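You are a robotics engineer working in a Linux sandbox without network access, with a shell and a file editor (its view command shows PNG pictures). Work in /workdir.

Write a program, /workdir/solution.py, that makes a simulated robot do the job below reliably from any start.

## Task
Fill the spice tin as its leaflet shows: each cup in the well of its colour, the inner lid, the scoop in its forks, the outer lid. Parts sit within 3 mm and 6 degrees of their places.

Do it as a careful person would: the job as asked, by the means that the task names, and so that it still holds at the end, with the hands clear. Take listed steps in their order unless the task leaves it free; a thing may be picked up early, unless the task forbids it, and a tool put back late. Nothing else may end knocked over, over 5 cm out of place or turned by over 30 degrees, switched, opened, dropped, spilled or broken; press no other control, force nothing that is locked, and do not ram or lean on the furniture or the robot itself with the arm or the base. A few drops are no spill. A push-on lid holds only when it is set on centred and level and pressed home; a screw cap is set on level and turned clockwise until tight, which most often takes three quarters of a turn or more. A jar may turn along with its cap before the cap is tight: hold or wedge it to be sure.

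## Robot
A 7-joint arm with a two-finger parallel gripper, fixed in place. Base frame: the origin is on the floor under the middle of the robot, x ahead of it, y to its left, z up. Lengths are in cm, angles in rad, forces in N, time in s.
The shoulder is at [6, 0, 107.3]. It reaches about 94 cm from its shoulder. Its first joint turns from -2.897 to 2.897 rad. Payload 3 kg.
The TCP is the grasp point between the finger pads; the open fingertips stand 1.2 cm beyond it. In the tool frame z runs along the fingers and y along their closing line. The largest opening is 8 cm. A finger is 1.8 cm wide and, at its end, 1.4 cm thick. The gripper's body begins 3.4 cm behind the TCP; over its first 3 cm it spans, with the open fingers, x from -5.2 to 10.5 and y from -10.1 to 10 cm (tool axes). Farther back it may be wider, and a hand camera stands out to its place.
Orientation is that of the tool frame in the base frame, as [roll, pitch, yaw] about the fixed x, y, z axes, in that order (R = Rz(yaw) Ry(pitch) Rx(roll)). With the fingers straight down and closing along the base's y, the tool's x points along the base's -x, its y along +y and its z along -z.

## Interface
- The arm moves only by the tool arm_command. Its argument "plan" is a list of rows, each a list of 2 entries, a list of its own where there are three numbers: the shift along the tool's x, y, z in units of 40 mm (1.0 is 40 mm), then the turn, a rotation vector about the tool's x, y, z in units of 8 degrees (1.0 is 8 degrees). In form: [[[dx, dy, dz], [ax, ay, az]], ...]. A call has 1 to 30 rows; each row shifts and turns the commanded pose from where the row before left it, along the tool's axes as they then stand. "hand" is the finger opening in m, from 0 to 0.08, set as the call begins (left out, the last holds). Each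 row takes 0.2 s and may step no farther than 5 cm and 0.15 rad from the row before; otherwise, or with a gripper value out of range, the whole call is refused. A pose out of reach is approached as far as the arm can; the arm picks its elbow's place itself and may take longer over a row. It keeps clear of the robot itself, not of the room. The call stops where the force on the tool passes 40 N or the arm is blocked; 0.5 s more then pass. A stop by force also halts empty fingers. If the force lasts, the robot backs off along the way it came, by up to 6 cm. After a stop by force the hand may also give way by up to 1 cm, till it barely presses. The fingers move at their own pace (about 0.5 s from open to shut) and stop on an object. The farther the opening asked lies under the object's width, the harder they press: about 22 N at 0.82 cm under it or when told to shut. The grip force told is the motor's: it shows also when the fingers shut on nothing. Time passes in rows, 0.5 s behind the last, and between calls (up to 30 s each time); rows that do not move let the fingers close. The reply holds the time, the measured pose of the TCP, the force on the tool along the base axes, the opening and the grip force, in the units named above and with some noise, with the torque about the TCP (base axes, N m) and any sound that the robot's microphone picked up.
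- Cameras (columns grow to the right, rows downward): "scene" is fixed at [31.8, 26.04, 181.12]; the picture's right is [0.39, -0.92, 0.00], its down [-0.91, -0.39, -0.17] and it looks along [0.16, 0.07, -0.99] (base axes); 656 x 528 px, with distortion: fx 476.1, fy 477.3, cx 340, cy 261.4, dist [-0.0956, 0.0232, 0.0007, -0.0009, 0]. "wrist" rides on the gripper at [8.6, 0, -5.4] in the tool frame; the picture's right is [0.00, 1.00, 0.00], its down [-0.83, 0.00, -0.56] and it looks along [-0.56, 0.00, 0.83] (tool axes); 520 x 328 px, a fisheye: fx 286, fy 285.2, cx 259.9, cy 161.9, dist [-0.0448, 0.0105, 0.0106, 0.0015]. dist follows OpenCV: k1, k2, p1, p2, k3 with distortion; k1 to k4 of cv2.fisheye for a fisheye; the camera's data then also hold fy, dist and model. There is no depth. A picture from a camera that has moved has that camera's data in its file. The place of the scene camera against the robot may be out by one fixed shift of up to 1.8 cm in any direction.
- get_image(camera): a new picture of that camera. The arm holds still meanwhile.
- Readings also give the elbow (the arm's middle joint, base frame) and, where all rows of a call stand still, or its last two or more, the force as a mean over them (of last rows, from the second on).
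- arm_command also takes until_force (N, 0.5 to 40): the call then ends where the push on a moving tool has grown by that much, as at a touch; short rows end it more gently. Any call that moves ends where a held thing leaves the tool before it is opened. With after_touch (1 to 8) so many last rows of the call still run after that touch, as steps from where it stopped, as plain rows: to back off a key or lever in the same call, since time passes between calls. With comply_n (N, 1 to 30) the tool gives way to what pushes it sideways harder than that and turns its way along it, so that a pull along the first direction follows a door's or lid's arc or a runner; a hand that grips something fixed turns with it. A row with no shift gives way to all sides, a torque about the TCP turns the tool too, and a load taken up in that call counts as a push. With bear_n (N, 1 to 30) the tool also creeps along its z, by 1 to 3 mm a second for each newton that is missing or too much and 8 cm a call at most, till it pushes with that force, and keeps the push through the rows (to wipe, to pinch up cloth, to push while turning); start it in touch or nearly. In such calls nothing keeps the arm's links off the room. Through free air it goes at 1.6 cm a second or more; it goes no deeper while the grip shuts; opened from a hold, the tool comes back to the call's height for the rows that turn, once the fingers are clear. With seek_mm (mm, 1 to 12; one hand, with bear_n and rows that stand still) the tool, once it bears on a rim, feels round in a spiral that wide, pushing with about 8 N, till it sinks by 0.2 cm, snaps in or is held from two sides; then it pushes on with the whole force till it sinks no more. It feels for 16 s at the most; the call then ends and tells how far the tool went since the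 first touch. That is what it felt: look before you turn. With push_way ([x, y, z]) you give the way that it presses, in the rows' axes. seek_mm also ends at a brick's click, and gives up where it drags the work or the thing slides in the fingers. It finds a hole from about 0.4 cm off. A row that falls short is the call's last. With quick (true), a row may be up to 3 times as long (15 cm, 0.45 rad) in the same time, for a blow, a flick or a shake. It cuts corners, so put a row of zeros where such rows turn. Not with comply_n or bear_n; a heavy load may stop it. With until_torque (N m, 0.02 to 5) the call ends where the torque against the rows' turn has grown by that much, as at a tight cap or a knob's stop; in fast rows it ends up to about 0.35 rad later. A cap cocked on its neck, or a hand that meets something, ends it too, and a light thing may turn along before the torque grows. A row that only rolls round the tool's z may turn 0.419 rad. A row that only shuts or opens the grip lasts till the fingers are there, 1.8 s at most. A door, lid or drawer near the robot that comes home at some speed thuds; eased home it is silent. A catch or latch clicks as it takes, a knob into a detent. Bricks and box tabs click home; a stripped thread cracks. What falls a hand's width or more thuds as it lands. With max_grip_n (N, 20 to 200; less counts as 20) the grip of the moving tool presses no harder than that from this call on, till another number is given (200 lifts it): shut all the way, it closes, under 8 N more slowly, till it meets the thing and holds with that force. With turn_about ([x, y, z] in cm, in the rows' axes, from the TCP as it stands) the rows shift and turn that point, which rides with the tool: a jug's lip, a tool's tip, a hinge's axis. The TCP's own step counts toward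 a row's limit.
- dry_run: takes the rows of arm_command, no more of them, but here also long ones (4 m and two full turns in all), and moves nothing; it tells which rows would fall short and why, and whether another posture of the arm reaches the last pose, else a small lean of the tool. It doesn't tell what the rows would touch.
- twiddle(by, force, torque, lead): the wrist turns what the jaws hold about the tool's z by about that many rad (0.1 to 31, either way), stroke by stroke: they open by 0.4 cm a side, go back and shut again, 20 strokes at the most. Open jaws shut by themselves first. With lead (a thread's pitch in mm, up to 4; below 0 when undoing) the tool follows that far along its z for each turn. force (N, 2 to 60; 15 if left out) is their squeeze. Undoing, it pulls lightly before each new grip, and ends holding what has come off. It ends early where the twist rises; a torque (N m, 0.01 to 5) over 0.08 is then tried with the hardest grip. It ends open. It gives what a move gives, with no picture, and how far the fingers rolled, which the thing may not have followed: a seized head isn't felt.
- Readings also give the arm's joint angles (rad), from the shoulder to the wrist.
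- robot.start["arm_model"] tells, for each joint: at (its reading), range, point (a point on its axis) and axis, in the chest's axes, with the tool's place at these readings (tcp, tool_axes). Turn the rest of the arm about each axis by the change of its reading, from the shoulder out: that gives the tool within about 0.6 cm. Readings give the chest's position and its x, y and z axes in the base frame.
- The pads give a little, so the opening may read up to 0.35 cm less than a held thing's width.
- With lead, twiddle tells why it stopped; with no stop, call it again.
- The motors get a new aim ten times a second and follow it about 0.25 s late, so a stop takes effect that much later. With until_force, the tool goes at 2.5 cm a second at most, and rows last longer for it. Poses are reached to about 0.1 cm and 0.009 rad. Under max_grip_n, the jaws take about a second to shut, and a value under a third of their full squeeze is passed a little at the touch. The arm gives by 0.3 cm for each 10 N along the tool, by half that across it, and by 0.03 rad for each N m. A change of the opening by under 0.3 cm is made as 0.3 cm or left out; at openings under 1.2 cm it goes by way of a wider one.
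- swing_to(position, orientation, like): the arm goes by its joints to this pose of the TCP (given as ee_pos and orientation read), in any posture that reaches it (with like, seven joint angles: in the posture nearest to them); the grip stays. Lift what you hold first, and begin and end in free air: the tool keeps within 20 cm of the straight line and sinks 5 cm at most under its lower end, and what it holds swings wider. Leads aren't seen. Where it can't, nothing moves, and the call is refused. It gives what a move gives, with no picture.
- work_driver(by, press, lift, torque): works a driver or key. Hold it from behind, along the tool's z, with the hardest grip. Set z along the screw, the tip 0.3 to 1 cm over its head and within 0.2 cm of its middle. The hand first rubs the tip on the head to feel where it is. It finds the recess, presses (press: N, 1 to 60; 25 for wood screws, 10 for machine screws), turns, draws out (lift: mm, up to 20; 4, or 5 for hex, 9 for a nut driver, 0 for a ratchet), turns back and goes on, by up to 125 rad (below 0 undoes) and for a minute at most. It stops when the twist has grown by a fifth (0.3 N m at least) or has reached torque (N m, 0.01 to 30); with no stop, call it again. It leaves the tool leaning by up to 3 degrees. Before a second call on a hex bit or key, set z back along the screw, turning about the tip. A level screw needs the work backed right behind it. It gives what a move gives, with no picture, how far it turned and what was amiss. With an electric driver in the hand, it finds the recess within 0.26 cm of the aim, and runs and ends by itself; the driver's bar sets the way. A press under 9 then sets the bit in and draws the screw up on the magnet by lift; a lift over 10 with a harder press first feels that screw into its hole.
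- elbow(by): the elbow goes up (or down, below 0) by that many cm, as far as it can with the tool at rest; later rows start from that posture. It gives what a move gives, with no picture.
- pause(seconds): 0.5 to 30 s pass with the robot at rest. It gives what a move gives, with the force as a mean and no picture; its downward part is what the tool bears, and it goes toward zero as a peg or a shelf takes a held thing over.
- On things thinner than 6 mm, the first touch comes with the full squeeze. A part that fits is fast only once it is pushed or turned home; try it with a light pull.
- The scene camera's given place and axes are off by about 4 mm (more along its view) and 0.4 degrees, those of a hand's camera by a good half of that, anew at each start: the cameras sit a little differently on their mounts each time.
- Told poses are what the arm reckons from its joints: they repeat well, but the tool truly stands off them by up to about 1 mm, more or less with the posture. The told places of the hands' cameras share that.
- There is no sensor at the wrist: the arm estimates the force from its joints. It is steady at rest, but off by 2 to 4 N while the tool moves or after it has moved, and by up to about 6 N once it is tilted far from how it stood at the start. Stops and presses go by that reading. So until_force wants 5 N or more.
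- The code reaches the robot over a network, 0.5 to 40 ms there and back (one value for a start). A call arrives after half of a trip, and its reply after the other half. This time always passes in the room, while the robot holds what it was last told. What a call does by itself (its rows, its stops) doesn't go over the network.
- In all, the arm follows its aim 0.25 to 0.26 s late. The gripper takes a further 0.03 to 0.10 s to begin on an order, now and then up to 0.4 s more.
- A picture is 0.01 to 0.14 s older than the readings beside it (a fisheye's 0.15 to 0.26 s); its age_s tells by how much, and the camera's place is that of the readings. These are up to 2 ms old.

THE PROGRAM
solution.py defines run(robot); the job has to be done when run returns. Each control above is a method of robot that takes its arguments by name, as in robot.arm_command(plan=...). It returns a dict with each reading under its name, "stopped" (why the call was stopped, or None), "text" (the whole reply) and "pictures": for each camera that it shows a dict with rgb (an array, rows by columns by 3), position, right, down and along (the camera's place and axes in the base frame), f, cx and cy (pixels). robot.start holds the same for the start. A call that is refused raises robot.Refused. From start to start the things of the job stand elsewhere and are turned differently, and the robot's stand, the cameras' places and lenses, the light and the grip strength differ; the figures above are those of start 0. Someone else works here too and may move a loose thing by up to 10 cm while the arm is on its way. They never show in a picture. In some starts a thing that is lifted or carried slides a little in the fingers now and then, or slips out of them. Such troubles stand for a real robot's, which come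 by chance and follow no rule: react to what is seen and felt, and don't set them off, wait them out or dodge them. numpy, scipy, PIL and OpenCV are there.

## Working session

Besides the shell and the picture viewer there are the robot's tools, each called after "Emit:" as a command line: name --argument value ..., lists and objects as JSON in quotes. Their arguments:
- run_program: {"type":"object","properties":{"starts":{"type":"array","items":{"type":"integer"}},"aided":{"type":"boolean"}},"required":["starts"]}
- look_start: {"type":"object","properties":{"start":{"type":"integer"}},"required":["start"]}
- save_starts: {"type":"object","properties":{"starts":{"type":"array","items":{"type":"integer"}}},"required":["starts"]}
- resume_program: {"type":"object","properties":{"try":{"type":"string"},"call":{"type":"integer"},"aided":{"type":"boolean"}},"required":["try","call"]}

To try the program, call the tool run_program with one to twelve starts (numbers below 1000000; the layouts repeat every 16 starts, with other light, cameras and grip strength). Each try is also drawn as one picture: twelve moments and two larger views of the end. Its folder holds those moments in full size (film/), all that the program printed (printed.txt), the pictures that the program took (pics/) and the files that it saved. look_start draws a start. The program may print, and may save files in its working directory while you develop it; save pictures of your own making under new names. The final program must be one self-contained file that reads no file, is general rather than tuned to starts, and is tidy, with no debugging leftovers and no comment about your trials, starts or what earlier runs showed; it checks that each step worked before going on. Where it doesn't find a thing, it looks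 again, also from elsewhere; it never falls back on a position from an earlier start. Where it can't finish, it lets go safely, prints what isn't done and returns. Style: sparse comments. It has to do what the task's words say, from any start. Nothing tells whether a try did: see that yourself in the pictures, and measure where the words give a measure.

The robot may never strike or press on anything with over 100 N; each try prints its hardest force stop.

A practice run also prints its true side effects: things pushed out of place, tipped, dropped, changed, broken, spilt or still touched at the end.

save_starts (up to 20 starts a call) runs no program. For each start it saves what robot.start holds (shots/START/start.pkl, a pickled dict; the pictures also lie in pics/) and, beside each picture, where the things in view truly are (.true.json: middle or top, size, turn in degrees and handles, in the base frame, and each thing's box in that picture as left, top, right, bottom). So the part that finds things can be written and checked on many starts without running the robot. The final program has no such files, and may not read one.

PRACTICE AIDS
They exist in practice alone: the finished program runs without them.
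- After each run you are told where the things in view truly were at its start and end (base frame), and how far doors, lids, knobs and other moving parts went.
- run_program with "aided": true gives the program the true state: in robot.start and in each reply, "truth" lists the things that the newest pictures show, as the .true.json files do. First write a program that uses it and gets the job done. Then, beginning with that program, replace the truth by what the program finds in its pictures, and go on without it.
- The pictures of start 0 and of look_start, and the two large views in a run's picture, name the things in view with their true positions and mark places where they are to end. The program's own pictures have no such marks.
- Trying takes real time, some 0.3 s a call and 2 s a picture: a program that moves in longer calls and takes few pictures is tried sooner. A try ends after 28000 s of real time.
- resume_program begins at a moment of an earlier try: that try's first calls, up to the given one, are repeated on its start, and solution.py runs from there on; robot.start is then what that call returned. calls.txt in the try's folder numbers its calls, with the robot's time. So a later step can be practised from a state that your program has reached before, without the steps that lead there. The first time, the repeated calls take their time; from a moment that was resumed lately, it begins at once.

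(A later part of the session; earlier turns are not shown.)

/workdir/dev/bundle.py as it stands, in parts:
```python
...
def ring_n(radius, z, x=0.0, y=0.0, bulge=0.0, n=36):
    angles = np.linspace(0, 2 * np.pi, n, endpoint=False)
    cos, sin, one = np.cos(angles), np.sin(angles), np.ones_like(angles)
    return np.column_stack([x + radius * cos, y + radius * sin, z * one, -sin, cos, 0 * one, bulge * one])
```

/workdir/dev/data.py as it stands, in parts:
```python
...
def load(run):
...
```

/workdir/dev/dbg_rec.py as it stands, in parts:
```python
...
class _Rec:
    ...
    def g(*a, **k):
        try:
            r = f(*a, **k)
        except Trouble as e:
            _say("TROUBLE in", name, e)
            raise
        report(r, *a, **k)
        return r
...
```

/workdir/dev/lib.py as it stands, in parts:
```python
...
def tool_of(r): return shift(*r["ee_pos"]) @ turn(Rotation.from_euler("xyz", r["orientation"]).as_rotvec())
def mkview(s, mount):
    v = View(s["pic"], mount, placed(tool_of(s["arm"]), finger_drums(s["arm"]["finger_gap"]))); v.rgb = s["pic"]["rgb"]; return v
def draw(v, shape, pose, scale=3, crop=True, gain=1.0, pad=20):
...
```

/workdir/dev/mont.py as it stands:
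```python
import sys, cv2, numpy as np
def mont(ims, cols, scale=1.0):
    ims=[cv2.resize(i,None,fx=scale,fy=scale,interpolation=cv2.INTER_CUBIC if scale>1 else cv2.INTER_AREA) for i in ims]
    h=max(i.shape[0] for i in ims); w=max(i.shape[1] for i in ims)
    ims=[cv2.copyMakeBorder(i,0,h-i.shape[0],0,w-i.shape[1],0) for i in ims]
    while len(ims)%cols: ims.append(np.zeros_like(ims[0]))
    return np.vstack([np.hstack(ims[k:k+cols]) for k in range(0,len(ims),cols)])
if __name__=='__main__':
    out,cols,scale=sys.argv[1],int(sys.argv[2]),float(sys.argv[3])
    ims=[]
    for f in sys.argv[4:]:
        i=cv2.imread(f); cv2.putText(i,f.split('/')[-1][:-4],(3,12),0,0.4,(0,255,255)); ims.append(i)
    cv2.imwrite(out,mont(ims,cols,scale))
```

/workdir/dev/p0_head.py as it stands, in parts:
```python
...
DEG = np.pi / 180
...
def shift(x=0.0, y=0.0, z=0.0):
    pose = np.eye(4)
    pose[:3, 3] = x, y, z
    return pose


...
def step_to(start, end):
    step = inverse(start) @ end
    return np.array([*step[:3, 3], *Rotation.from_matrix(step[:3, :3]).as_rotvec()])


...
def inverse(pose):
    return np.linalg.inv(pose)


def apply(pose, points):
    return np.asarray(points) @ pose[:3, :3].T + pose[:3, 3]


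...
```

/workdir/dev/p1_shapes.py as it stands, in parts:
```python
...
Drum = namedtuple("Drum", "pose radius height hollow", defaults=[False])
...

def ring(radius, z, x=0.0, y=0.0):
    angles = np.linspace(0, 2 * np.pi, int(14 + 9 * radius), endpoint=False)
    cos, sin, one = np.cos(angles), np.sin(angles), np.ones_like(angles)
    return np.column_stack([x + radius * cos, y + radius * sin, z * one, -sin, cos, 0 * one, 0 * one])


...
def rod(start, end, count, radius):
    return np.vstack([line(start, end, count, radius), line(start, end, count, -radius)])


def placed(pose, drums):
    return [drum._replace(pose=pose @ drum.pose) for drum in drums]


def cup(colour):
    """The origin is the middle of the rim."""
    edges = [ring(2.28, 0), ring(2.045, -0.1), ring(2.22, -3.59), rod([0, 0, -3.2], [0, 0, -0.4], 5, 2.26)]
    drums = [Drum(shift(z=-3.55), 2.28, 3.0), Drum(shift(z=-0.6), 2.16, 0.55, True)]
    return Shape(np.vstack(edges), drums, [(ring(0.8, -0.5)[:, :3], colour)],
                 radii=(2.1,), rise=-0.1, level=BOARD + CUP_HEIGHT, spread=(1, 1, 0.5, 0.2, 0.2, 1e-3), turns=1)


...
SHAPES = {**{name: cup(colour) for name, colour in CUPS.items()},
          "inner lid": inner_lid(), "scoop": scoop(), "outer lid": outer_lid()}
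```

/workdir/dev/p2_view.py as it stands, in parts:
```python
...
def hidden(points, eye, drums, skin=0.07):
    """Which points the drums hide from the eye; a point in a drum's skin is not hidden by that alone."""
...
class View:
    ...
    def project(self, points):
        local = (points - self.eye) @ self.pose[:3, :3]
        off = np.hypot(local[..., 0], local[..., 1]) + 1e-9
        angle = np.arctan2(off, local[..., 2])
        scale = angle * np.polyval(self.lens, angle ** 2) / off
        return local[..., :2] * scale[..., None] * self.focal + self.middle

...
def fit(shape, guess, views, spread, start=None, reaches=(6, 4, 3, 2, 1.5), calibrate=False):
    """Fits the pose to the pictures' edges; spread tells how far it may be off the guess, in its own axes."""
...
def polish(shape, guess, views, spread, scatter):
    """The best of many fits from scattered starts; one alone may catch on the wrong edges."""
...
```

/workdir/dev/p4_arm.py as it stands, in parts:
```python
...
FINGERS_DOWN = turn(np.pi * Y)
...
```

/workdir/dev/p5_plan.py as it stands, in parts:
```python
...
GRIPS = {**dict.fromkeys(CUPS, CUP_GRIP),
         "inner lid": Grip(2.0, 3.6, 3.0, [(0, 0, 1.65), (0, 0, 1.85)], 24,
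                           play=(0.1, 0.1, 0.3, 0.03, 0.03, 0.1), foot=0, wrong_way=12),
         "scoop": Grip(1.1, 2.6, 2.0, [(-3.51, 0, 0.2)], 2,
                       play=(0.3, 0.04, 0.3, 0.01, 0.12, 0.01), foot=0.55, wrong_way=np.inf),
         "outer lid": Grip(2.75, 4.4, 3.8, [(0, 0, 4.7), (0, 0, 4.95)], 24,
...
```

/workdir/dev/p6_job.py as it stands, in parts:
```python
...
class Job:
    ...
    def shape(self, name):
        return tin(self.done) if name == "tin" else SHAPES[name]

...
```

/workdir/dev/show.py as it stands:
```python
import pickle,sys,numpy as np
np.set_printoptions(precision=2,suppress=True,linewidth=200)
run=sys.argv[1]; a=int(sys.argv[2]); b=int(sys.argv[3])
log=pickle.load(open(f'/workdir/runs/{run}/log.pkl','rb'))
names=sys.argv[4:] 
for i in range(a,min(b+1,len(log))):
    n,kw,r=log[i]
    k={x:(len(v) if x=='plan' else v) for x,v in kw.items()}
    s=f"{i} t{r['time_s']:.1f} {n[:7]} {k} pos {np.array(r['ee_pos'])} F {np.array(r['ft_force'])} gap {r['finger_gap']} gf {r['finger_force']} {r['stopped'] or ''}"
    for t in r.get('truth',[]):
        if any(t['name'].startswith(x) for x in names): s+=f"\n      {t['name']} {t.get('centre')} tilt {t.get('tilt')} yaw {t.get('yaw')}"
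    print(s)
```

```bash
cd /workdir/dev && python - <<'E'
s=open('show.py').read()
s=s.replace('''    s=f"{i} t''','''    if 'time_s' not in r:
        s=f"{i} {n}"
    else: s=f"{i} t''')
open('show.py','w').write(s)
E
python show.py 008_start0 83 95 chilli;  python show.py 008_start0 26 72 turmeric | cut -c1-200
```

```text
83 get_image
      chilli cup [43.2, 41.5, 76.6] tilt 0 yaw -26.0
84 t151.3 arm_com {'plan': 11} pos [43.08 41.58 85.63] F [ 0.7  0.4 -0.5] gap 7.94 gf 0.0 
      chilli cup [43.2, 41.5, 76.6] tilt 0 yaw -26.0
85 t152.6 arm_com {'plan': 3, 'hand': 0.06} pos [43.08 41.58 85.63] F [ 0.7  0.3 -0.5] gap 5.95 gf 0.0 
      chilli cup [43.2, 41.5, 76.6] tilt 0 yaw -26.0
86 t154.1 arm_com {'plan': 5} pos [43.14 41.63 81.37] F [ 1.2 -0.5  1.9] gap 5.95 gf 0.0 
      chilli cup [43.2, 41.5, 76.6] tilt 0 yaw -26.0
87 get_image
      chilli cup [43.2, 41.5, 76.6] tilt 0 yaw -26.0
88 t155.5 arm_com {'plan': 4} pos [43.32 41.55 80.9 ] F [-0.2  0.5  1.9] gap 5.95 gf 0.1 
      chilli cup [43.2, 41.5, 76.6] tilt 0 yaw -26.0
89 t157.6 arm_com {'plan': 8, 'until_force': 8} pos [43.37 41.58 77.81] F [-0.3  1.3  0.8] gap 5.95 gf 0.0 
      chilli cup [43.2, 41.5, 76.6] tilt 0 yaw -26.0
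90 t158.9 arm_com {'plan': 4} pos [43.27 41.54 77.93] F [ 0.  -0.2  0.6] gap 5.95 gf 0.0 
      chilli cup [43.2, 41.5, 76.6] tilt 0 yaw -26.0
91 t160.2 arm_com {'plan': 4} pos [43.29 41.58 77.9 ] F [0.3 0.7 0.9] gap 5.95 gf 0.0 
      chilli cup [43.2, 41.5, 76.6] tilt 0 yaw -26.0
92 t161.5 arm_com {'plan': 3, 'hand': 0.0} pos [43.3  41.58 77.9 ] F [0.3 0.7 0.9] gap 4.58 gf 21.9 
      chilli cup [43.2, 41.5, 76.6] tilt 0 yaw -26.0
93 t163.2 arm_com {'plan': 11} pos [43.27 41.58 85.05] F [-0.8  0.3 -1.9] gap 0.0 gf 17.6 stopped in row 7: the held thing left the tool; the commanded pose is now the measured one
      chilli cup [45.2, 41.0, 76.3] tilt 15 yaw -47.0
94 t164.8 arm_com {'plan': 5} pos [43.29 41.55 88.03] F [ 0.4  1.3 -0.7] gap 0.0 gf 17.2 
      chilli cup [45.3, 41.0, 76.3] tilt 15 yaw -47.0
95 t166.3 arm_com {'plan': 5} pos [43.24 41.58 85.71] F [-0.3 -0.5  0.7] gap 0.0 gf 17.3 
      chilli cup [45.3, 41.0, 76.3] tilt 15 yaw -47.0
26 get_image
      turmeric cup [55.9, 7.4, 76.6] tilt 0 yaw 87.0
27 t67.2 arm_com {'plan': 9} pos [55.91  7.31 85.34] F [0.8 0.  1.5] gap 8.01 gf 0.1 
      turmeric cup [55.9, 7.4, 76.6] tilt 0 yaw 87.0
28 t68.5 arm_com {'plan': 3, 'hand': 0.06} pos [55.91  7.31 85.34] F [0.7 0.  1.5] gap 5.98 gf 0.1 
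      turmeric cup [55.9, 7.4, 76.6] tilt 0 yaw 87.0
29 t70.0 arm_com {'plan': 5} pos [55.88  7.32 81.06] F [-0.1  0.8  0. ] gap 5.98 gf 0.0 
      turmeric cup [55.9, 7.4, 76.6] tilt 0 yaw 87.0
30 t71.3 arm_com {'plan': 4} pos [55.86  7.37 81.13] F [0.2 1.1 0.5] gap 5.98 gf 0.0 
      turmeric cup [55.9, 7.4, 76.6] tilt 0 yaw 87.0
31 get_image
      turmeric cup [55.9, 7.4, 76.6] tilt 0 yaw 87.0
32 t72.7 arm_com {'plan': 4} pos [55.94  7.41 80.62] F [-0.2  0.1  1.8] gap 5.98 gf 0.1 
      turmeric cup [55.9, 7.4, 76.6] tilt 0 yaw 87.0
33 t74.0 arm_com {'plan': 4} pos [56.04  7.33 80.54] F [-0.1  1.2  0.5] gap 5.98 gf 0.0 
      turmeric cup [55.9, 7.4, 76.6] tilt 0 yaw 87.0
34 t75.3 arm_com {'plan': 4} pos [56.01  7.44 80.63] F [0.9 0.5 0.2] gap 5.98 gf 0.0 
      turmeric cup [55.9, 7.4, 76.6] tilt 0 yaw 87.0
35 t76.6 arm_com {'plan': 4} pos [56.02  7.35 80.54] F [0.3 0.2 0.3] gap 5.98 gf 0.0 
      turmeric cup [55.9, 7.4, 76.6] tilt 0 yaw 87.0
36 t78.7 arm_com {'plan': 8, 'until_force': 8} pos [56.01  7.36 77.64] F [-1.   1.8  1.1] gap 5.98 gf 0.0 
      turmeric cup [55.9, 7.4, 76.6] tilt 0 yaw 87.0
37 t80.0 arm_com {'plan': 4} pos [56.02  7.34 77.66] F [-0.8  1.7  1.2] gap 5.98 gf 0.1 
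      turmeric cup [55.9, 7.4, 76.6] tilt 0 yaw 87.0
38 t81.4 arm_com {'plan': 4} pos [55.97  7.43 77.54] F [-0.1  0.4  2. ] gap 5.98 gf 0.0 
      turmeric cup [55.9, 7.4, 76.6] tilt 0 yaw 87.0
39 t82.7 arm_com {'plan': 4} pos [56.04  7.37 77.55] F [-0.3  1.3  0.1] gap 5.98 gf 0.1 
      turmeric cup [55.9, 7.4, 76.6] tilt 0 yaw 87.0
40 t84.0 arm_com {'plan': 4} pos [55.94  7.32 77.58] F [2.2 1.  0.3] gap 5.98 gf 0.1 
      turmeric cup [55.9, 7.4, 76.6] tilt 0 yaw 87.0
41 t85.7 arm_com {'plan': 3, 'hand': 0.0} pos [55.94  7.33 77.59] F [1.  1.1 0.1] gap 4.55 gf 22.3 
      turmeric cup [55.9, 7.3, 76.6] tilt 0 yaw 87.0
42 t88.4 arm_com {'plan': 11} pos [55.93  7.38 85.34] F [ 0.2  1.4 -1. ] gap 4.55 gf 21.8 
      turmeric cup [55.9, 7.4, 84.4] tilt 0 yaw 87.0
43 t92.3 arm_com {'plan': 17} pos [53.11 28.95 85.28] F [ 0.9 -1.  -0.7] gap 4.55 gf 22.1 
      turmeric cup [53.1, 28.9, 84.3] tilt 1 yaw 108.0
44 get_image
      turmeric cup [53.1, 28.9, 84.3] tilt 1 yaw 108.0
45 t94.2 arm_com {'plan': 6} pos [53.2  29.   79.21] F [0.2 0.6 0.3] gap 4.55 gf 22.1 
      turmeric cup [53.1, 28.9, 78.2] tilt 2 yaw 108.0
46 t95.5 arm_com {'plan': 4} pos [53.14 29.03 79.27] F [0.9 0.8 0.6] gap 4.55 gf 22.0 
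      turmeric cup [53.1, 29.0, 78.3] tilt 2 yaw 108.0
47 get_image
      turmeric cup [53.1, 29.0, 78.3] tilt 2 yaw 108.0
48 t97.0 arm_com {'plan': 4} pos [53.16 29.02 78.73] F [0.7 1.  0.8] gap 4.55 gf 22.3 
      turmeric cup [53.1, 28.9, 77.7] tilt 2 yaw 108.0
49 t98.7 arm_com {'plan': 7, 'until_force': 6.0} pos [53.15 29.01 77.27] F [-0.7  0.2  2.5] gap 4.55 gf 22.0 stopped in row 6: the force on the tool changed by as much as was asked; the commanded pose
      turmeric cup [53.1, 29.0, 76.3] tilt 2 yaw 108.0
50 t99.7 arm_com {'plan': 3, 'until_force': 6.0} pos [53.17 29.04 77.26] F [ 0.1 -0.1  1.9] gap 4.55 gf 22.3 stopped in row 2: the force on the tool changed by as much as was asked; the commanded pose
      turmeric cup [53.1, 29.0, 76.3] tilt 2 yaw 108.0
51 t102.6 arm_com {'plan': 12} pos [53.17 29.02 85.39] F [ 1.   0.1 -2.5] gap 4.55 gf 22.7 
      turmeric cup [53.1, 29.0, 84.4] tilt 2 yaw 108.0
52 t104.0 arm_com {'plan': 4} pos [53.17 29.03 85.11] F [ 0.2 -0.2 -0.7] gap 4.55 gf 22.1 
      turmeric cup [53.1, 29.0, 84.1] tilt 2 yaw 108.0
53 get_image
      turmeric cup [53.1, 29.0, 84.1] tilt 2 yaw 108.0
54 t105.8 arm_com {'plan': 6} pos [53.18 28.93 79.2 ] F [0.4 0.7 0.9] gap 4.55 gf 22.2 
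      turmeric cup [53.1, 28.9, 78.2] tilt 3 yaw 108.0
55 t107.1 arm_com {'plan': 4} pos [53.15 29.04 79.18] F [ 1.   0.3 -0.3] gap 4.55 gf 22.4 
      turmeric cup [53.1, 29.0, 78.2] tilt 3 yaw 108.0
56 t108.5 arm_com {'plan': 4} pos [53.13 29.05 79.26] F [ 0.2  0.5 -0.9] gap 4.55 gf 21.9 
      turmeric cup [53.1, 29.0, 78.3] tilt 3 yaw 108.0
57 t109.8 arm_com {'plan': 4} pos [53.27 29.   79.2 ] F [ 0.9  0.5 -0.9] gap 4.55 gf 22.3 
      turmeric cup [53.2, 28.9, 78.2] tilt 3 yaw 108.0
58 get_image
      turmeric cup [53.2, 28.9, 78.2] tilt 3 yaw 108.0
59 t111.2 arm_com {'plan': 4} pos [53.22 28.98 78.69] F [ 1.1  0.4 -0.2] gap 4.55 gf 22.1 
      turmeric cup [53.2, 28.9, 77.7] tilt 2 yaw 108.0
60 t112.9 arm_com {'plan': 7, 'until_force': 6.0} pos [53.24 29.   77.27] F [0.5 1.3 0.9] gap 4.55 gf 22.4 stopped in row 6: the force on the tool changed by as much as was asked; the commanded pose n
      turmeric cup [53.2, 29.0, 76.3] tilt 2 yaw 108.0
61 t113.9 arm_com {'plan': 3, 'until_force': 6.0} pos [53.24 28.99 77.27] F [-0.1  0.5 -0.5] gap 4.55 gf 21.6 stopped in row 2: the force on the tool changed by as much as was asked; the commanded pos
      turmeric cup [53.2, 28.9, 76.2] tilt 1 yaw 108.0
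62 t116.8 arm_com {'plan': 12} pos [53.21 28.99 85.27] F [ 1.  -0.2 -1. ] gap 4.55 gf 21.7 
      turmeric cup [53.2, 29.0, 84.3] tilt 2 yaw 108.0
63 t119.1 arm_com {'plan': 9} pos [53.24 28.93 85.05] F [0.2 0.3 0.5] gap 4.55 gf 22.0 
      turmeric cup [53.2, 28.9, 84.0] tilt 2 yaw 78.0
64 get_image
      turmeric cup [53.2, 28.9, 84.0] tilt 2 yaw 78.0
65 t121.0 arm_com {'plan': 6} pos [53.07 28.93 79.42] F [-0.2  0.8  0.8] gap 4.55 gf 22.1 
      turmeric cup [53.0, 28.9, 78.4] tilt 2 yaw 78.0
66 get_image
      turmeric cup [53.0, 28.9, 78.4] tilt 2 yaw 78.0
67 t122.5 arm_com {'plan': 4} pos [53.16 28.89 78.83] F [0.4 0.5 0.2] gap 4.55 gf 21.6 
      turmeric cup [53.1, 28.9, 77.8] tilt 1 yaw 78.0
68 t123.8 arm_com {'plan': 4} pos [53.13 28.99 78.88] F [ 0.4  0.3 -0.5] gap 4.55 gf 21.6 
      turmeric cup [53.1, 29.0, 77.9] tilt 1 yaw 78.0
69 t125.2 arm_com {'plan': 4} pos [53.12 28.99 78.86] F [ 0.6  0.3 -0.3] gap 4.55 gf 22.4 
      turmeric cup [53.1, 29.0, 77.9] tilt 1 yaw 79.0
70 t126.5 arm_com {'plan': 4} pos [53.14 28.95 78.83] F [1.3 0.1 0.5] gap 4.55 gf 21.5 
      turmeric cup [53.1, 28.9, 77.8] tilt 1 yaw 78.0
71 t128.3 arm_com {'plan': 7, 'until_force': 6.0} pos [53.24 28.94 77.2 ] F [ 0.4 -0.8  3.3] gap 4.55 gf 21.6 stopped in row 7: the force on the tool changed by as much as was asked; the commanded pos
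      turmeric cup [53.2, 28.9, 76.2] tilt 0 yaw 78.0
72 t129.6 arm_com {'plan': 3, 'hand': 0.05} pos [53.24 28.94 77.2 ] F [1.4 0.  1.5] gap 4.93 gf 0.1 
      turmeric cup [53.2, 28.9, 76.2] tilt 0 yaw 78.0
```

```bash
cd /workdir/dev && cat lib.py data.py && ls ../runs/008_start0/pics | grep png | tr '\n' ' '
```

```text
import glob as _g, os as _os
for _f in sorted(_g.glob("/workdir/dev/p[0-9]_*.py")):
    exec(compile(open(_f).read(), _f, "exec"))
from data import *
from mont import mont
def tool_of(r): return shift(*r["ee_pos"]) @ turn(Rotation.from_euler("xyz", r["orientation"]).as_rotvec())
def mkview(s, mount):
    v = View(s["pic"], mount, placed(tool_of(s["arm"]), finger_drums(s["arm"]["finger_gap"]))); v.rgb = s["pic"]["rgb"]; return v
def draw(v, shape, pose, scale=3, crop=True, gain=1.0, pad=20):
    im = cv2.resize(np.clip(v.rgb[..., ::-1] * float(gain), 0, 255).astype(np.uint8), None, fx=scale, fy=scale, interpolation=cv2.INTER_CUBIC)
    P, _ = v.outline(shape, pose)
    if not len(P): return im[:10,:10]
    uv = (v.project(P) + 0.5) * scale - 0.5
    for u in uv: cv2.circle(im, tuple(np.round(u * 16).astype(int)), 16, (0, 255, 255), -1, cv2.LINE_AA, 4)
    if crop:
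        lo = np.maximum(uv.min(0) - pad, 0).astype(int); hi = (uv.max(0) + pad).astype(int)
        im = im[lo[1]:hi[1], lo[0]:hi[0]]
    return im
def tinpose(t): return shift(*t["centre"][:2], t["foot_top_z"][0]) @ turn(t["yaw"] * DEG * Z)
KINDS = {"round spice tin": tin([]), **{("wooden spice scoop" if n == "scoop" else n): k for n, k in SHAPES.items()}}
def truepose(t):
    n = t["name"]; yaw = turn(t["yaw"] * DEG * Z)
    if n.endswith("cup"): return shift(*t["centre"]) @ shift(z=1.8)
    if "scoop" in n: return shift(*t["centre"]) @ yaw @ shift(2.21)
    return shift(*t["centre"]) @ shift(z=-t["size"][2] / 2) @ yaw
import pickle, glob, numpy as np, cv2
np.set_printoptions(precision=2, suppress=True, linewidth=200)
RUNS = sorted(glob.glob("/workdir/runs/00[67]_start*"), key=lambda r: int(r.split("start")[1]) % 16)
def load(run):
    log = pickle.load(open(run + "/log.pkl", "rb"))
    out = []; last = log[0][2]
    for name, kw, r in log:
        if name == "get_image":
            out.append(dict(tag=r.get("tag"), pic=r["pictures"]["wrist"], truth={t["name"]: t for t in r.get("truth", [])}, arm=last))
        elif "ee_pos" in r: last = r
    return log[0][2], out
000_scene.png 000_wrist.png 004_wrist.png 006_wrist.png 009_wrist.png 011_wrist.png 014_wrist.png 016_wrist.png 019_wrist.png 022_wrist.png 024_wrist.png 027_wrist.png 031_wrist.png 034_wrist.png 040_wrist.png 056_wrist.png 060_wrist.png 067_wrist.png 073_wrist.png 081_wrist.png 083_wrist.png 096_wrist.png 098_wrist.png 101_wrist.png 103_wrist.png 108_wrist.png 
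```

```bash
cd /workdir/dev && cat mont.py && cat > hv.py <<'E'
import sys
from lib import *
def runviews(run):
    log=pickle.load(open(f'/workdir/runs/{run}/log.pkl','rb'))
    out={}; last=log[0][2]; n=0
    for i,(name,kw,r) in enumerate(log):
        if name=='get_image':
            n+=1
            if 'wrist' in r['pictures']: out[n]=dict(i=i,pic=r['pictures']['wrist'],arm=last,truth={t['name']:t for t in r.get('truth',[])})
        elif 'ee_pos' in r: last=r
    return out, pickle.load(open(f'/workdir/runs/{run}/notes.pkl','rb'))
if __name__=='__main__':
    pics,notes=runviews(sys.argv[1])
    want=[int(a) for a in sys.argv[2:]]
    ims=[]
    for kind,p,name,pose,mount in notes:
        if p in want:
            v=mkview(pics[p],mount)
            ims.append(draw(v,SHAPES[name],pose,scale=3,pad=60))
    mont(ims,'/tmp/m.png') if False else None
    H=max(i.shape[0] for i in ims)
    ims=[np.pad(i,((0,H-i.shape[0]),(0,4),(0,0))) for i in ims]
    rows=[np.hstack(ims[k:k+3]) for k in range(0,len(ims),3)]
    W=max(r.shape[1] for r in rows)
    cv2.imwrite('/tmp/m.png',np.vstack([np.pad(r,((0,4),(0,W-r.shape[1]),(0,0))) for r in rows]))
E
python hv.py 008_start0 14 15 16 17 18 19
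```

```text
import sys, cv2, numpy as np
def mont(ims, cols, scale=1.0):
    ims=[cv2.resize(i,None,fx=scale,fy=scale,interpolation=cv2.INTER_CUBIC if scale>1 else cv2.INTER_AREA) for i in ims]
    h=max(i.shape[0] for i in ims); w=max(i.shape[1] for i in ims)
    ims=[cv2.copyMakeBorder(i,0,h-i.shape[0],0,w-i.shape[1],0) for i in ims]
    while len(ims)%cols: ims.append(np.zeros_like(ims[0]))
    return np.vstack([np.hstack(ims[k:k+cols]) for k in range(0,len(ims),cols)])
if __name__=='__main__':
    out,cols,scale=sys.argv[1],int(sys.argv[2]),float(sys.argv[3])
    ims=[]
    for f in sys.argv[4:]:
        i=cv2.imread(f); cv2.putText(i,f.split('/')[-1][:-4],(3,12),0,0.4,(0,255,255)); ims.append(i)
    cv2.imwrite(out,mont(ims,cols,scale))
```

View /tmp/m.png

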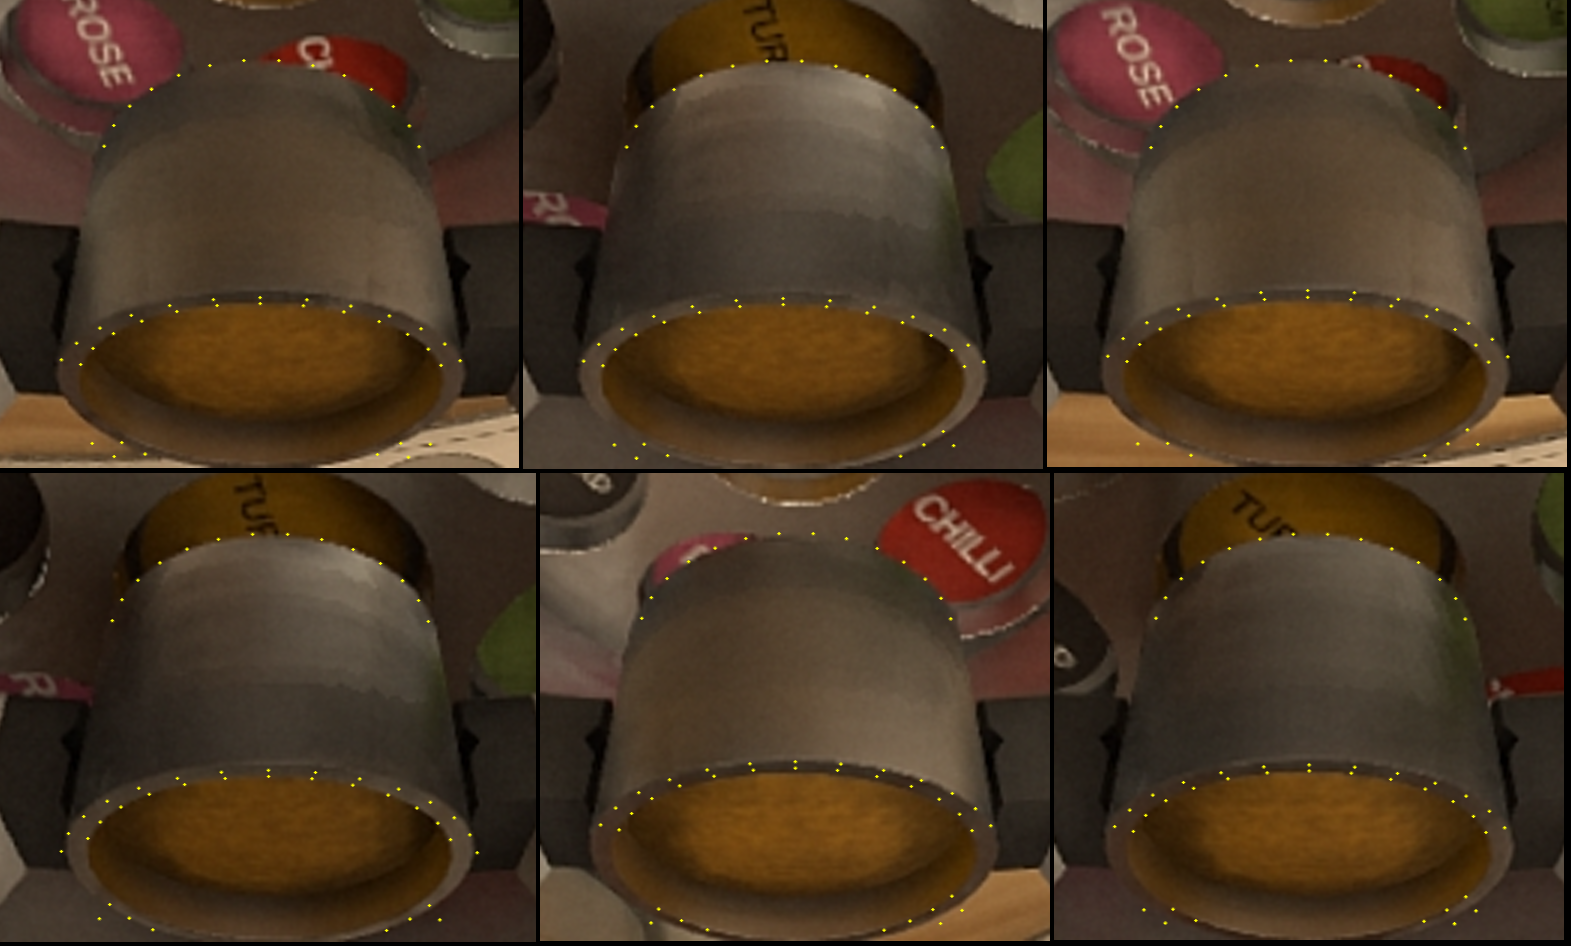

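```bash
cd /workdir/dev && cat > t20.py <<'E'
from hv import *
pics,notes=runviews('008_start0')
mount=notes[0][4]
ims=[]
for p in (14,15):
    s=pics[p]; v=mkview(s,mount); v.blockers=[Drum(shift(z=500),1,1)]
    tool=tool_of(s['arm'])
    for z in (-0.8,):
        hold=inverse(shift(0,0,z)@FINGERS_DOWN)
        sh=SHAPES['turmeric cup']
        sh=sh._replace(edges=np.vstack([sh.edges]+[ (ring(r,z)@np.eye(7)) for r,z in []]))
        ims.append(draw(v,sh,tool@hold,scale=5,pad=80,gain=1.5))
cv2.imwrite('/tmp/m.png',mont(ims,2))
cv2.imwrite('/tmp/f.png',cv2.resize(pics[15]['pic']['rgb'][...,::-1],None,fx=2,fy=2))
E
python t20.py
```

```text
(no output)
```

View /tmp/m.png

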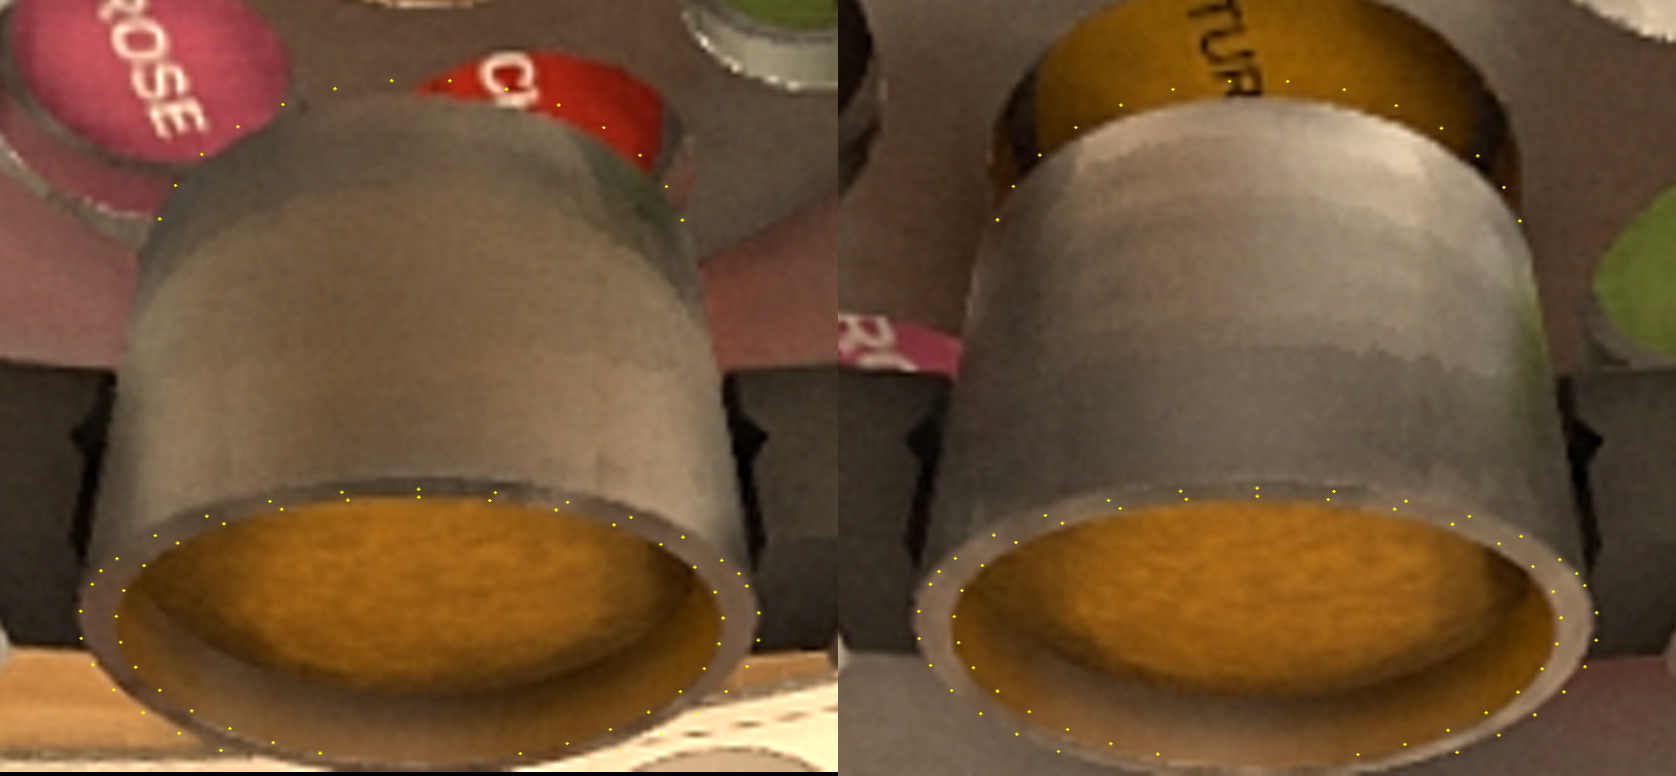

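View /tmp/f.png

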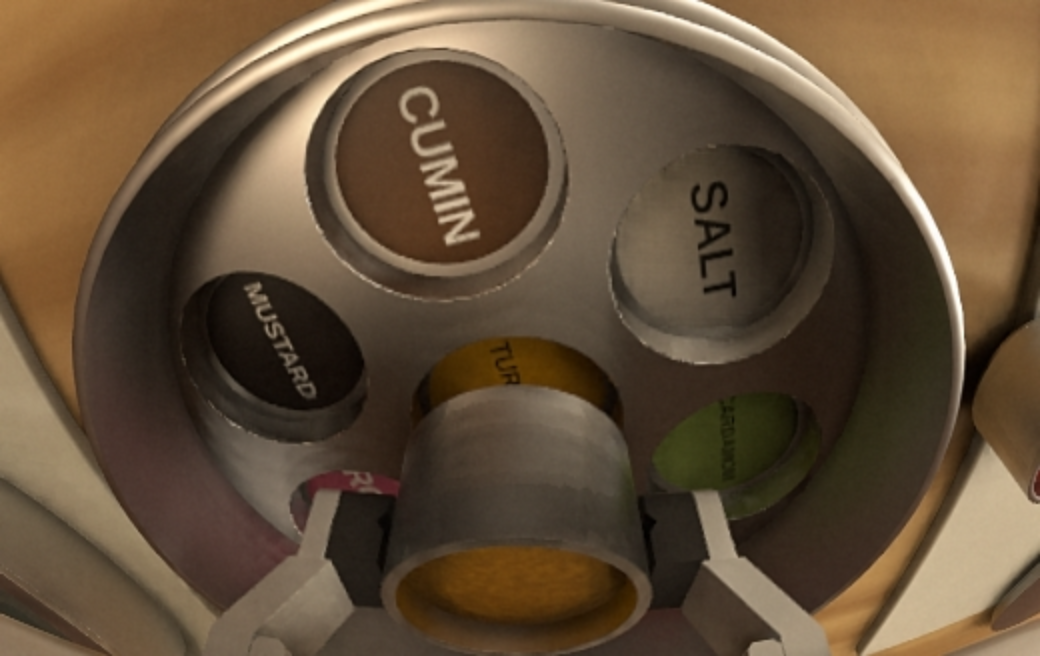

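```bash
cd /workdir/dev && python - <<'E'
import re
s=open('p1_shapes.py').read()
s=s.replace('''def ring(radius, z, x=0.0, y=0.0):''','''def ring(radius, z, x=0.0, y=0.0, bulge=0.0):''')
s=s.replace('''z * one, -sin, cos, 0 * one, 0 * one])''','''z * one, -sin, cos, 0 * one, bulge * one])''')
s=s.replace('''    edges = [ring(2.28, 0), ring(2.045, -0.1), ring(2.22, -3.59), rod([0, 0, -3.2], [0, 0, -0.4], 5, 2.26)]
    drums = [Drum(shift(z=-3.55), 2.28, 3.0), Drum(shift(z=-0.6), 2.16, 0.55, True)]''','''    edges = [ring(2.28, 0), ring(2.045, -0.1), ring(1.92, -3.25, bulge=0.35), rod([0, 0, -3.2], [0, 0, -0.4], 5, 2.26)]
    drums = [Drum(shift(z=-3.2), 2.28, 2.65), Drum(shift(z=-0.6), 2.16, 0.55, True)]''')
open('p1_shapes.py','w').write(s)
E
cat > t20.py <<'E'
from hv import *
pics,notes=runviews('008_start0')
mount=notes[0][4]
ims=[]
sh=SHAPES['turmeric cup']
for p in range(14,20):
    s=pics[p]; v=mkview(s,mount)
    tool=tool_of(s['arm'])
    hold=inverse(shift(0,0,-0.8)@FINGERS_DOWN)
    play=np.array(GRIPS['turmeric cup'].play)
    for nb in (0,1):
        if nb: v.blockers=[Drum(shift(z=500),1,1)]
        f=fit(sh,tool@hold,[v],play); g=polish(sh,tool@hold,[v],play,play*(play>0.045))
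        for r in (f,g):
            h=inverse(r.pose)@tool
            print(p,nb,h[:3,3],step_to(FINGERS_DOWN,h)[3:]/DEG,round(r.score,2),end=' | ')
        print()
    ims.append(draw(v,sh,g.pose,scale=3,pad=40,gain=1.5))
cv2.imwrite('/tmp/m.png',mont(ims,3))
E
python t20.py
```

```text
14 0 [ 0.19  0.01 -1.02] [-0.04  1.74 -0.  ] 0.46 | 14 0 [ 0.2   0.01 -1.03] [-0.05  1.75  0.  ] 0.48 | 
14 1 [-0.05  0.01 -0.75] [-0.07 -0.7  -0.  ] 0.45 | 14 1 [-0.05  0.01 -0.75] [-0.07 -0.81 -0.  ] 0.46 | 
15 0 [ 0.03  0.02 -0.88] [-0.06  0.13  0.  ] 0.58 | 15 0 [ 0.03  0.02 -0.88] [-0.08  0.16  0.  ] 0.58 | 
15 1 [-0.01  0.03 -0.84] [-0.06 -0.21  0.  ] 0.53 | 15 1 [-0.01  0.03 -0.84] [-0.06 -0.22  0.  ] 0.54 | 
16 0 [ 0.18  0.02 -1.06] [-0.03  2.41 -0.  ] 0.48 | 16 0 [ 0.18  0.02 -1.06] [-0.05  2.42 -0.  ] 0.49 | 
16 1 [-0.03  0.03 -0.8 ] [-0.    1.35  0.  ] 0.44 | 16 1 [-0.03  0.04 -0.83] [0.   0.16 0.  ] 0.48 | 
17 0 [ 0.05 -0.01 -0.93] [0.   0.74 0.  ] 0.55 | 17 0 [ 0.05 -0.01 -0.93] [-0.    0.73  0.  ] 0.56 | 
17 1 [-0.05 -0.01 -0.82] [-0.01 -0.22  0.  ] 0.52 | 17 1 [-0.04 -0.01 -0.83] [-0.02 -0.15  0.  ] 0.53 | 
18 0 [ 0.18  0.03 -1.03] [ 0.02  3.41 -0.  ] 0.5 | 18 0 [ 0.18  0.03 -1.03] [ 0.01  3.4  -0.  ] 0.51 | 
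18 1 [ 0.01  0.04 -0.84] [-0.06  2.18 -0.  ] 0.49 | 18 1 [ 0.    0.04 -0.85] [0.01 1.09 0.  ] 0.51 | 
19 0 [ 0.06  0.02 -0.9 ] [0.   1.18 0.  ] 0.52 | 19 0 [ 0.06  0.02 -0.9 ] [-0.02  1.15 -0.  ] 0.53 | 
19 1 [ 0.03  0.03 -0.87] [-0.01  0.98  0.  ] 0.49 | 19 1 [ 0.03  0.03 -0.87] [-0.02  0.97 -0.  ] 0.5 | 
```

View /tmp/m.png

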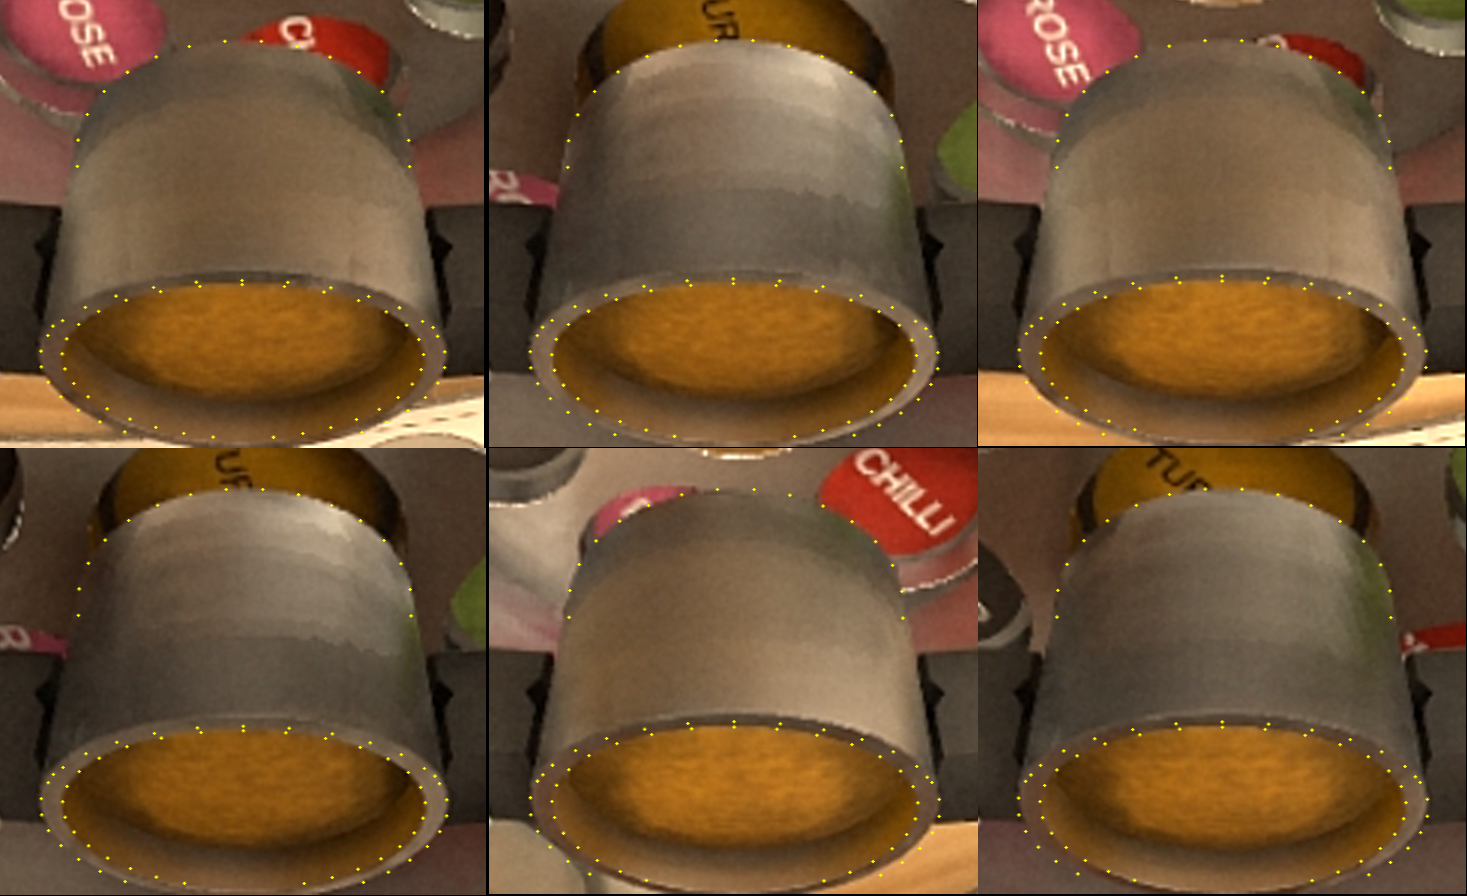

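```bash
cd /workdir/dev && cat > t21.py <<'E'
from hv import *
pics,notes=runviews('008_start0')
mount=notes[0][4]
def fd(gap):
    return [Drum(shift(x, side * (gap / 2 + out), z), radius, height) for side in (-1, 1)
            for x, out, z, radius, height in [(0.5, 0.8, -1.0, 0.85, 2.4), (-0.5, 0.8, -1.0, 0.85, 2.4), (0, 1.8, -3.4, 1.7, 2.7), (0, 3.2, -4.4, 2.1, 2.5)]]
ims=[]
for p in (13,15,21):
  for f in (finger_drums, fd):
    s=pics[p]; v=mkview(s,mount); tool=tool_of(s['arm']); v.blockers=placed(tool,f(s['arm']['finger_gap']))
    g=np.stack(np.meshgrid(np.arange(-40,25,0.1),np.arange(-30,30,0.1)),-1).reshape(-1,2)
    P=apply(tool,np.column_stack([g,np.full(len(g),6.0)]))
    h=hidden(P,v.eye,v.blockers)
    uv=v.project(P[h]); uv=np.round(uv).astype(int); ok=(uv[:,0]>=0)&(uv[:,0]<520)&(uv[:,1]>=0)&(uv[:,1]<328)
    m=np.zeros((328,520),np.uint8); m[uv[ok,1],uv[ok,0]]=255; m=cv2.morphologyEx(m,cv2.MORPH_CLOSE,np.ones((5,5)))
    im=v.rgb[...,::-1].copy(); im[cv2.Canny(m,50,100)>0]=(0,255,255)
    ims.append(im[200:])
cv2.imwrite('/tmp/m.png',mont(ims,2,1.6))
sh=SHAPES['turmeric cup']
for ri,zi,ro in [(2.06,0,2.28),(2.08,0,2.28),(2.06,-0.02,2.28),(2.06,0,2.26),(2.04,0,2.28)]:
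  edges = [ring(ro, 0), ring(ri, zi), ring(1.92, -3.25, bulge=0.35), rod([0, 0, -3.2], [0, 0, -0.4], 5, 2.26)]
  sh=sh._replace(edges=np.vstack(edges)); print(ri,zi,ro)
  for p in range(14,20):
    s=pics[p]; v=mkview(s,mount); tool=tool_of(s['arm']); v.blockers=placed(tool,fd(s['arm']['finger_gap']))
    hold=inverse(shift(0,0,-0.8)@FINGERS_DOWN)
    play=np.array(GRIPS['turmeric cup'].play)
    f=fit(sh,tool@hold,[v],play); g=polish(sh,tool@hold,[v],play,play*(play>0.045))
    for r in (f,g):
        h=inverse(r.pose)@tool
        print('  ',p,h[:3,3],step_to(FINGERS_DOWN,h)[3:]/DEG,round(r.score,2),end=' | ')
    print()
E
python t21.py
```

```text
2.06 0 2.28
   14 [-0.05  0.01 -0.71] [-0.06  0.61 -0.  ] 0.62 |    14 [-0.05  0.01 -0.71] [-0.07  0.61 -0.  ] 0.62 | 
   15 [-0.07  0.02 -0.73] [-0.02  0.57 -0.  ] 0.72 |    15 [-0.06  0.02 -0.73] [-0.02  0.58 -0.  ] 0.73 | 
   16 [-0.07  0.04 -0.74] [0.   0.83 0.  ] 0.65 |    16 [-0.07  0.04 -0.74] [0.01 0.82 0.  ] 0.66 | 
   17 [-0.04 -0.01 -0.77] [0.02 1.12 0.  ] 0.71 |    17 [-0.05 -0.01 -0.77] [ 0.01  1.12 -0.  ] 0.71 | 
   18 [-0.08  0.04 -0.72] [ 0.01  1.42 -0.  ] 0.67 |    18 [-0.08  0.04 -0.72] [0.03 1.42 0.  ] 0.68 | 
   19 [-0.05  0.02 -0.75] [ 0.07  1.45 -0.  ] 0.63 |    19 [-0.05  0.02 -0.75] [ 0.07  1.44 -0.  ] 0.64 | 
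2.08 0 2.28
   14 [-0.06  0.02 -0.7 ] [-0.03  0.53 -0.  ] 0.55 |    14 [-0.06  0.02 -0.7 ] [-0.04  0.51 -0.  ] 0.56 | 
   15 [-0.08  0.02 -0.72] [ 0.    0.32 -0.  ] 0.63 |    15 [-0.08  0.02 -0.73] [ 0.01  0.34 -0.  ] 0.64 | 
   16 [-0.1   0.03 -0.72] [-0.04  0.68 -0.  ] 0.6 |    16 [-0.1   0.03 -0.72] [-0.04  0.65  0.  ] 0.61 | 
   17 [-0.05 -0.01 -0.77] [-0.    0.82 -0.  ] 0.62 |    17 [-0.05 -0.01 -0.77] [-0.    0.79 -0.  ] 0.64 | 
   18 [-0.09  0.03 -0.71] [ 0.01  1.26 -0.  ] 0.63 |    18 [-0.1   0.03 -0.71] [ 0.01  1.29 -0.  ] 0.63 | 
   19 [-0.07  0.02 -0.73] [ 0.05  1.24 -0.  ] 0.62 |    19 [-0.07  0.02 -0.74] [0.06 1.27 0.  ] 0.63 | 
2.06 -0.02 2.28
   14 [-0.05  0.01 -0.72] [-0.05  0.55 -0.  ] 0.61 |    14 [-0.04  0.01 -0.72] [-0.05  0.55 -0.  ] 0.61 | 
   15 [-0.06  0.03 -0.75] [-0.03  0.5  -0.  ] 0.71 |    15 [-0.06  0.03 -0.75] [-0.02  0.46 -0.  ] 0.72 | 
   16 [-0.07  0.04 -0.74] [-0.02  0.8   0.  ] 0.64 |    16 [-0.08  0.04 -0.74] [-0.02  0.81  0.  ] 0.66 | 
   17 [-0.05 -0.01 -0.78] [ 0.02  0.9  -0.  ] 0.67 |    17 [-0.05 -0.01 -0.78] [ 0.01  0.87 -0.  ] 0.68 | 
   18 [-0.06  0.04 -0.74] [-0.    1.35 -0.  ] 0.69 |    18 [-0.07  0.04 -0.74] [-0.    1.36 -0.  ] 0.69 | 
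   19 [-0.05  0.02 -0.76] [ 0.03  1.4  -0.  ] 0.65 |    19 [-0.05  0.02 -0.76] [ 0.02  1.39 -0.  ] 0.65 | 
2.06 0 2.26
   14 [-0.03  0.01 -0.73] [-0.06  0.89 -0.  ] 0.56 |    14 [-0.03  0.01 -0.73] [-0.06  0.91 -0.  ] 0.57 | 
   15 [-0.06  0.02 -0.74] [-0.01  0.67  0.  ] 0.64 |    15 [-0.06  0.02 -0.74] [-0.    0.71  0.  ] 0.65 | 
   16 [-0.06  0.04 -0.75] [-0.04  1.17  0.  ] 0.58 |    16 [-0.07  0.04 -0.74] [-0.03  1.09  0.  ] 0.6 | 
   17 [-0.03 -0.01 -0.79] [-0.01  1.22 -0.  ] 0.64 |    17 [-0.02 -0.01 -0.79] [-0.01  1.23 -0.  ] 0.65 | 
   18 [-0.07  0.03 -0.73] [ 0.    1.63 -0.  ] 0.62 |    18 [-0.06  0.03 -0.73] [ 0.01  1.58 -0.  ] 0.63 | 
   19 [-0.05  0.02 -0.75] [ 0.07  1.63 -0.  ] 0.62 |    19 [-0.04  0.02 -0.76] [ 0.05  1.63 -0.  ] 0.62 | 
2.04 0 2.28
   14 [-0.03  0.01 -0.72] [-0.05  0.8  -0.  ] 0.63 |    14 [-0.03  0.01 -0.72] [-0.06  0.82 -0.  ] 0.63 | 
   15 [-0.04  0.02 -0.75] [-0.05  0.82  0.  ] 0.75 |    15 [-0.04  0.03 -0.75] [-0.05  0.85 -0.  ] 0.75 | 
   16 [-0.05  0.04 -0.75] [0.03 1.02 0.  ] 0.65 |    16 [-0.05  0.04 -0.75] [0.03 1.01 0.  ] 0.65 | 
   17 [-0.03 -0.01 -0.78] [0.01 1.32 0.  ] 0.75 |    17 [-0.03 -0.01 -0.78] [0.02 1.37 0.  ] 0.75 | 
   18 [-0.03  0.04 -0.75] [ 0.    1.42 -0.  ] 0.65 |    18 [-0.04  0.04 -0.75] [-0.01  1.44 -0.  ] 0.66 | 
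   19 [-0.03  0.02 -0.76] [ 0.01  1.76 -0.  ] 0.63 |    19 [-0.03  0.02 -0.76] [ 0.01  1.71 -0.  ] 0.63 | 
```

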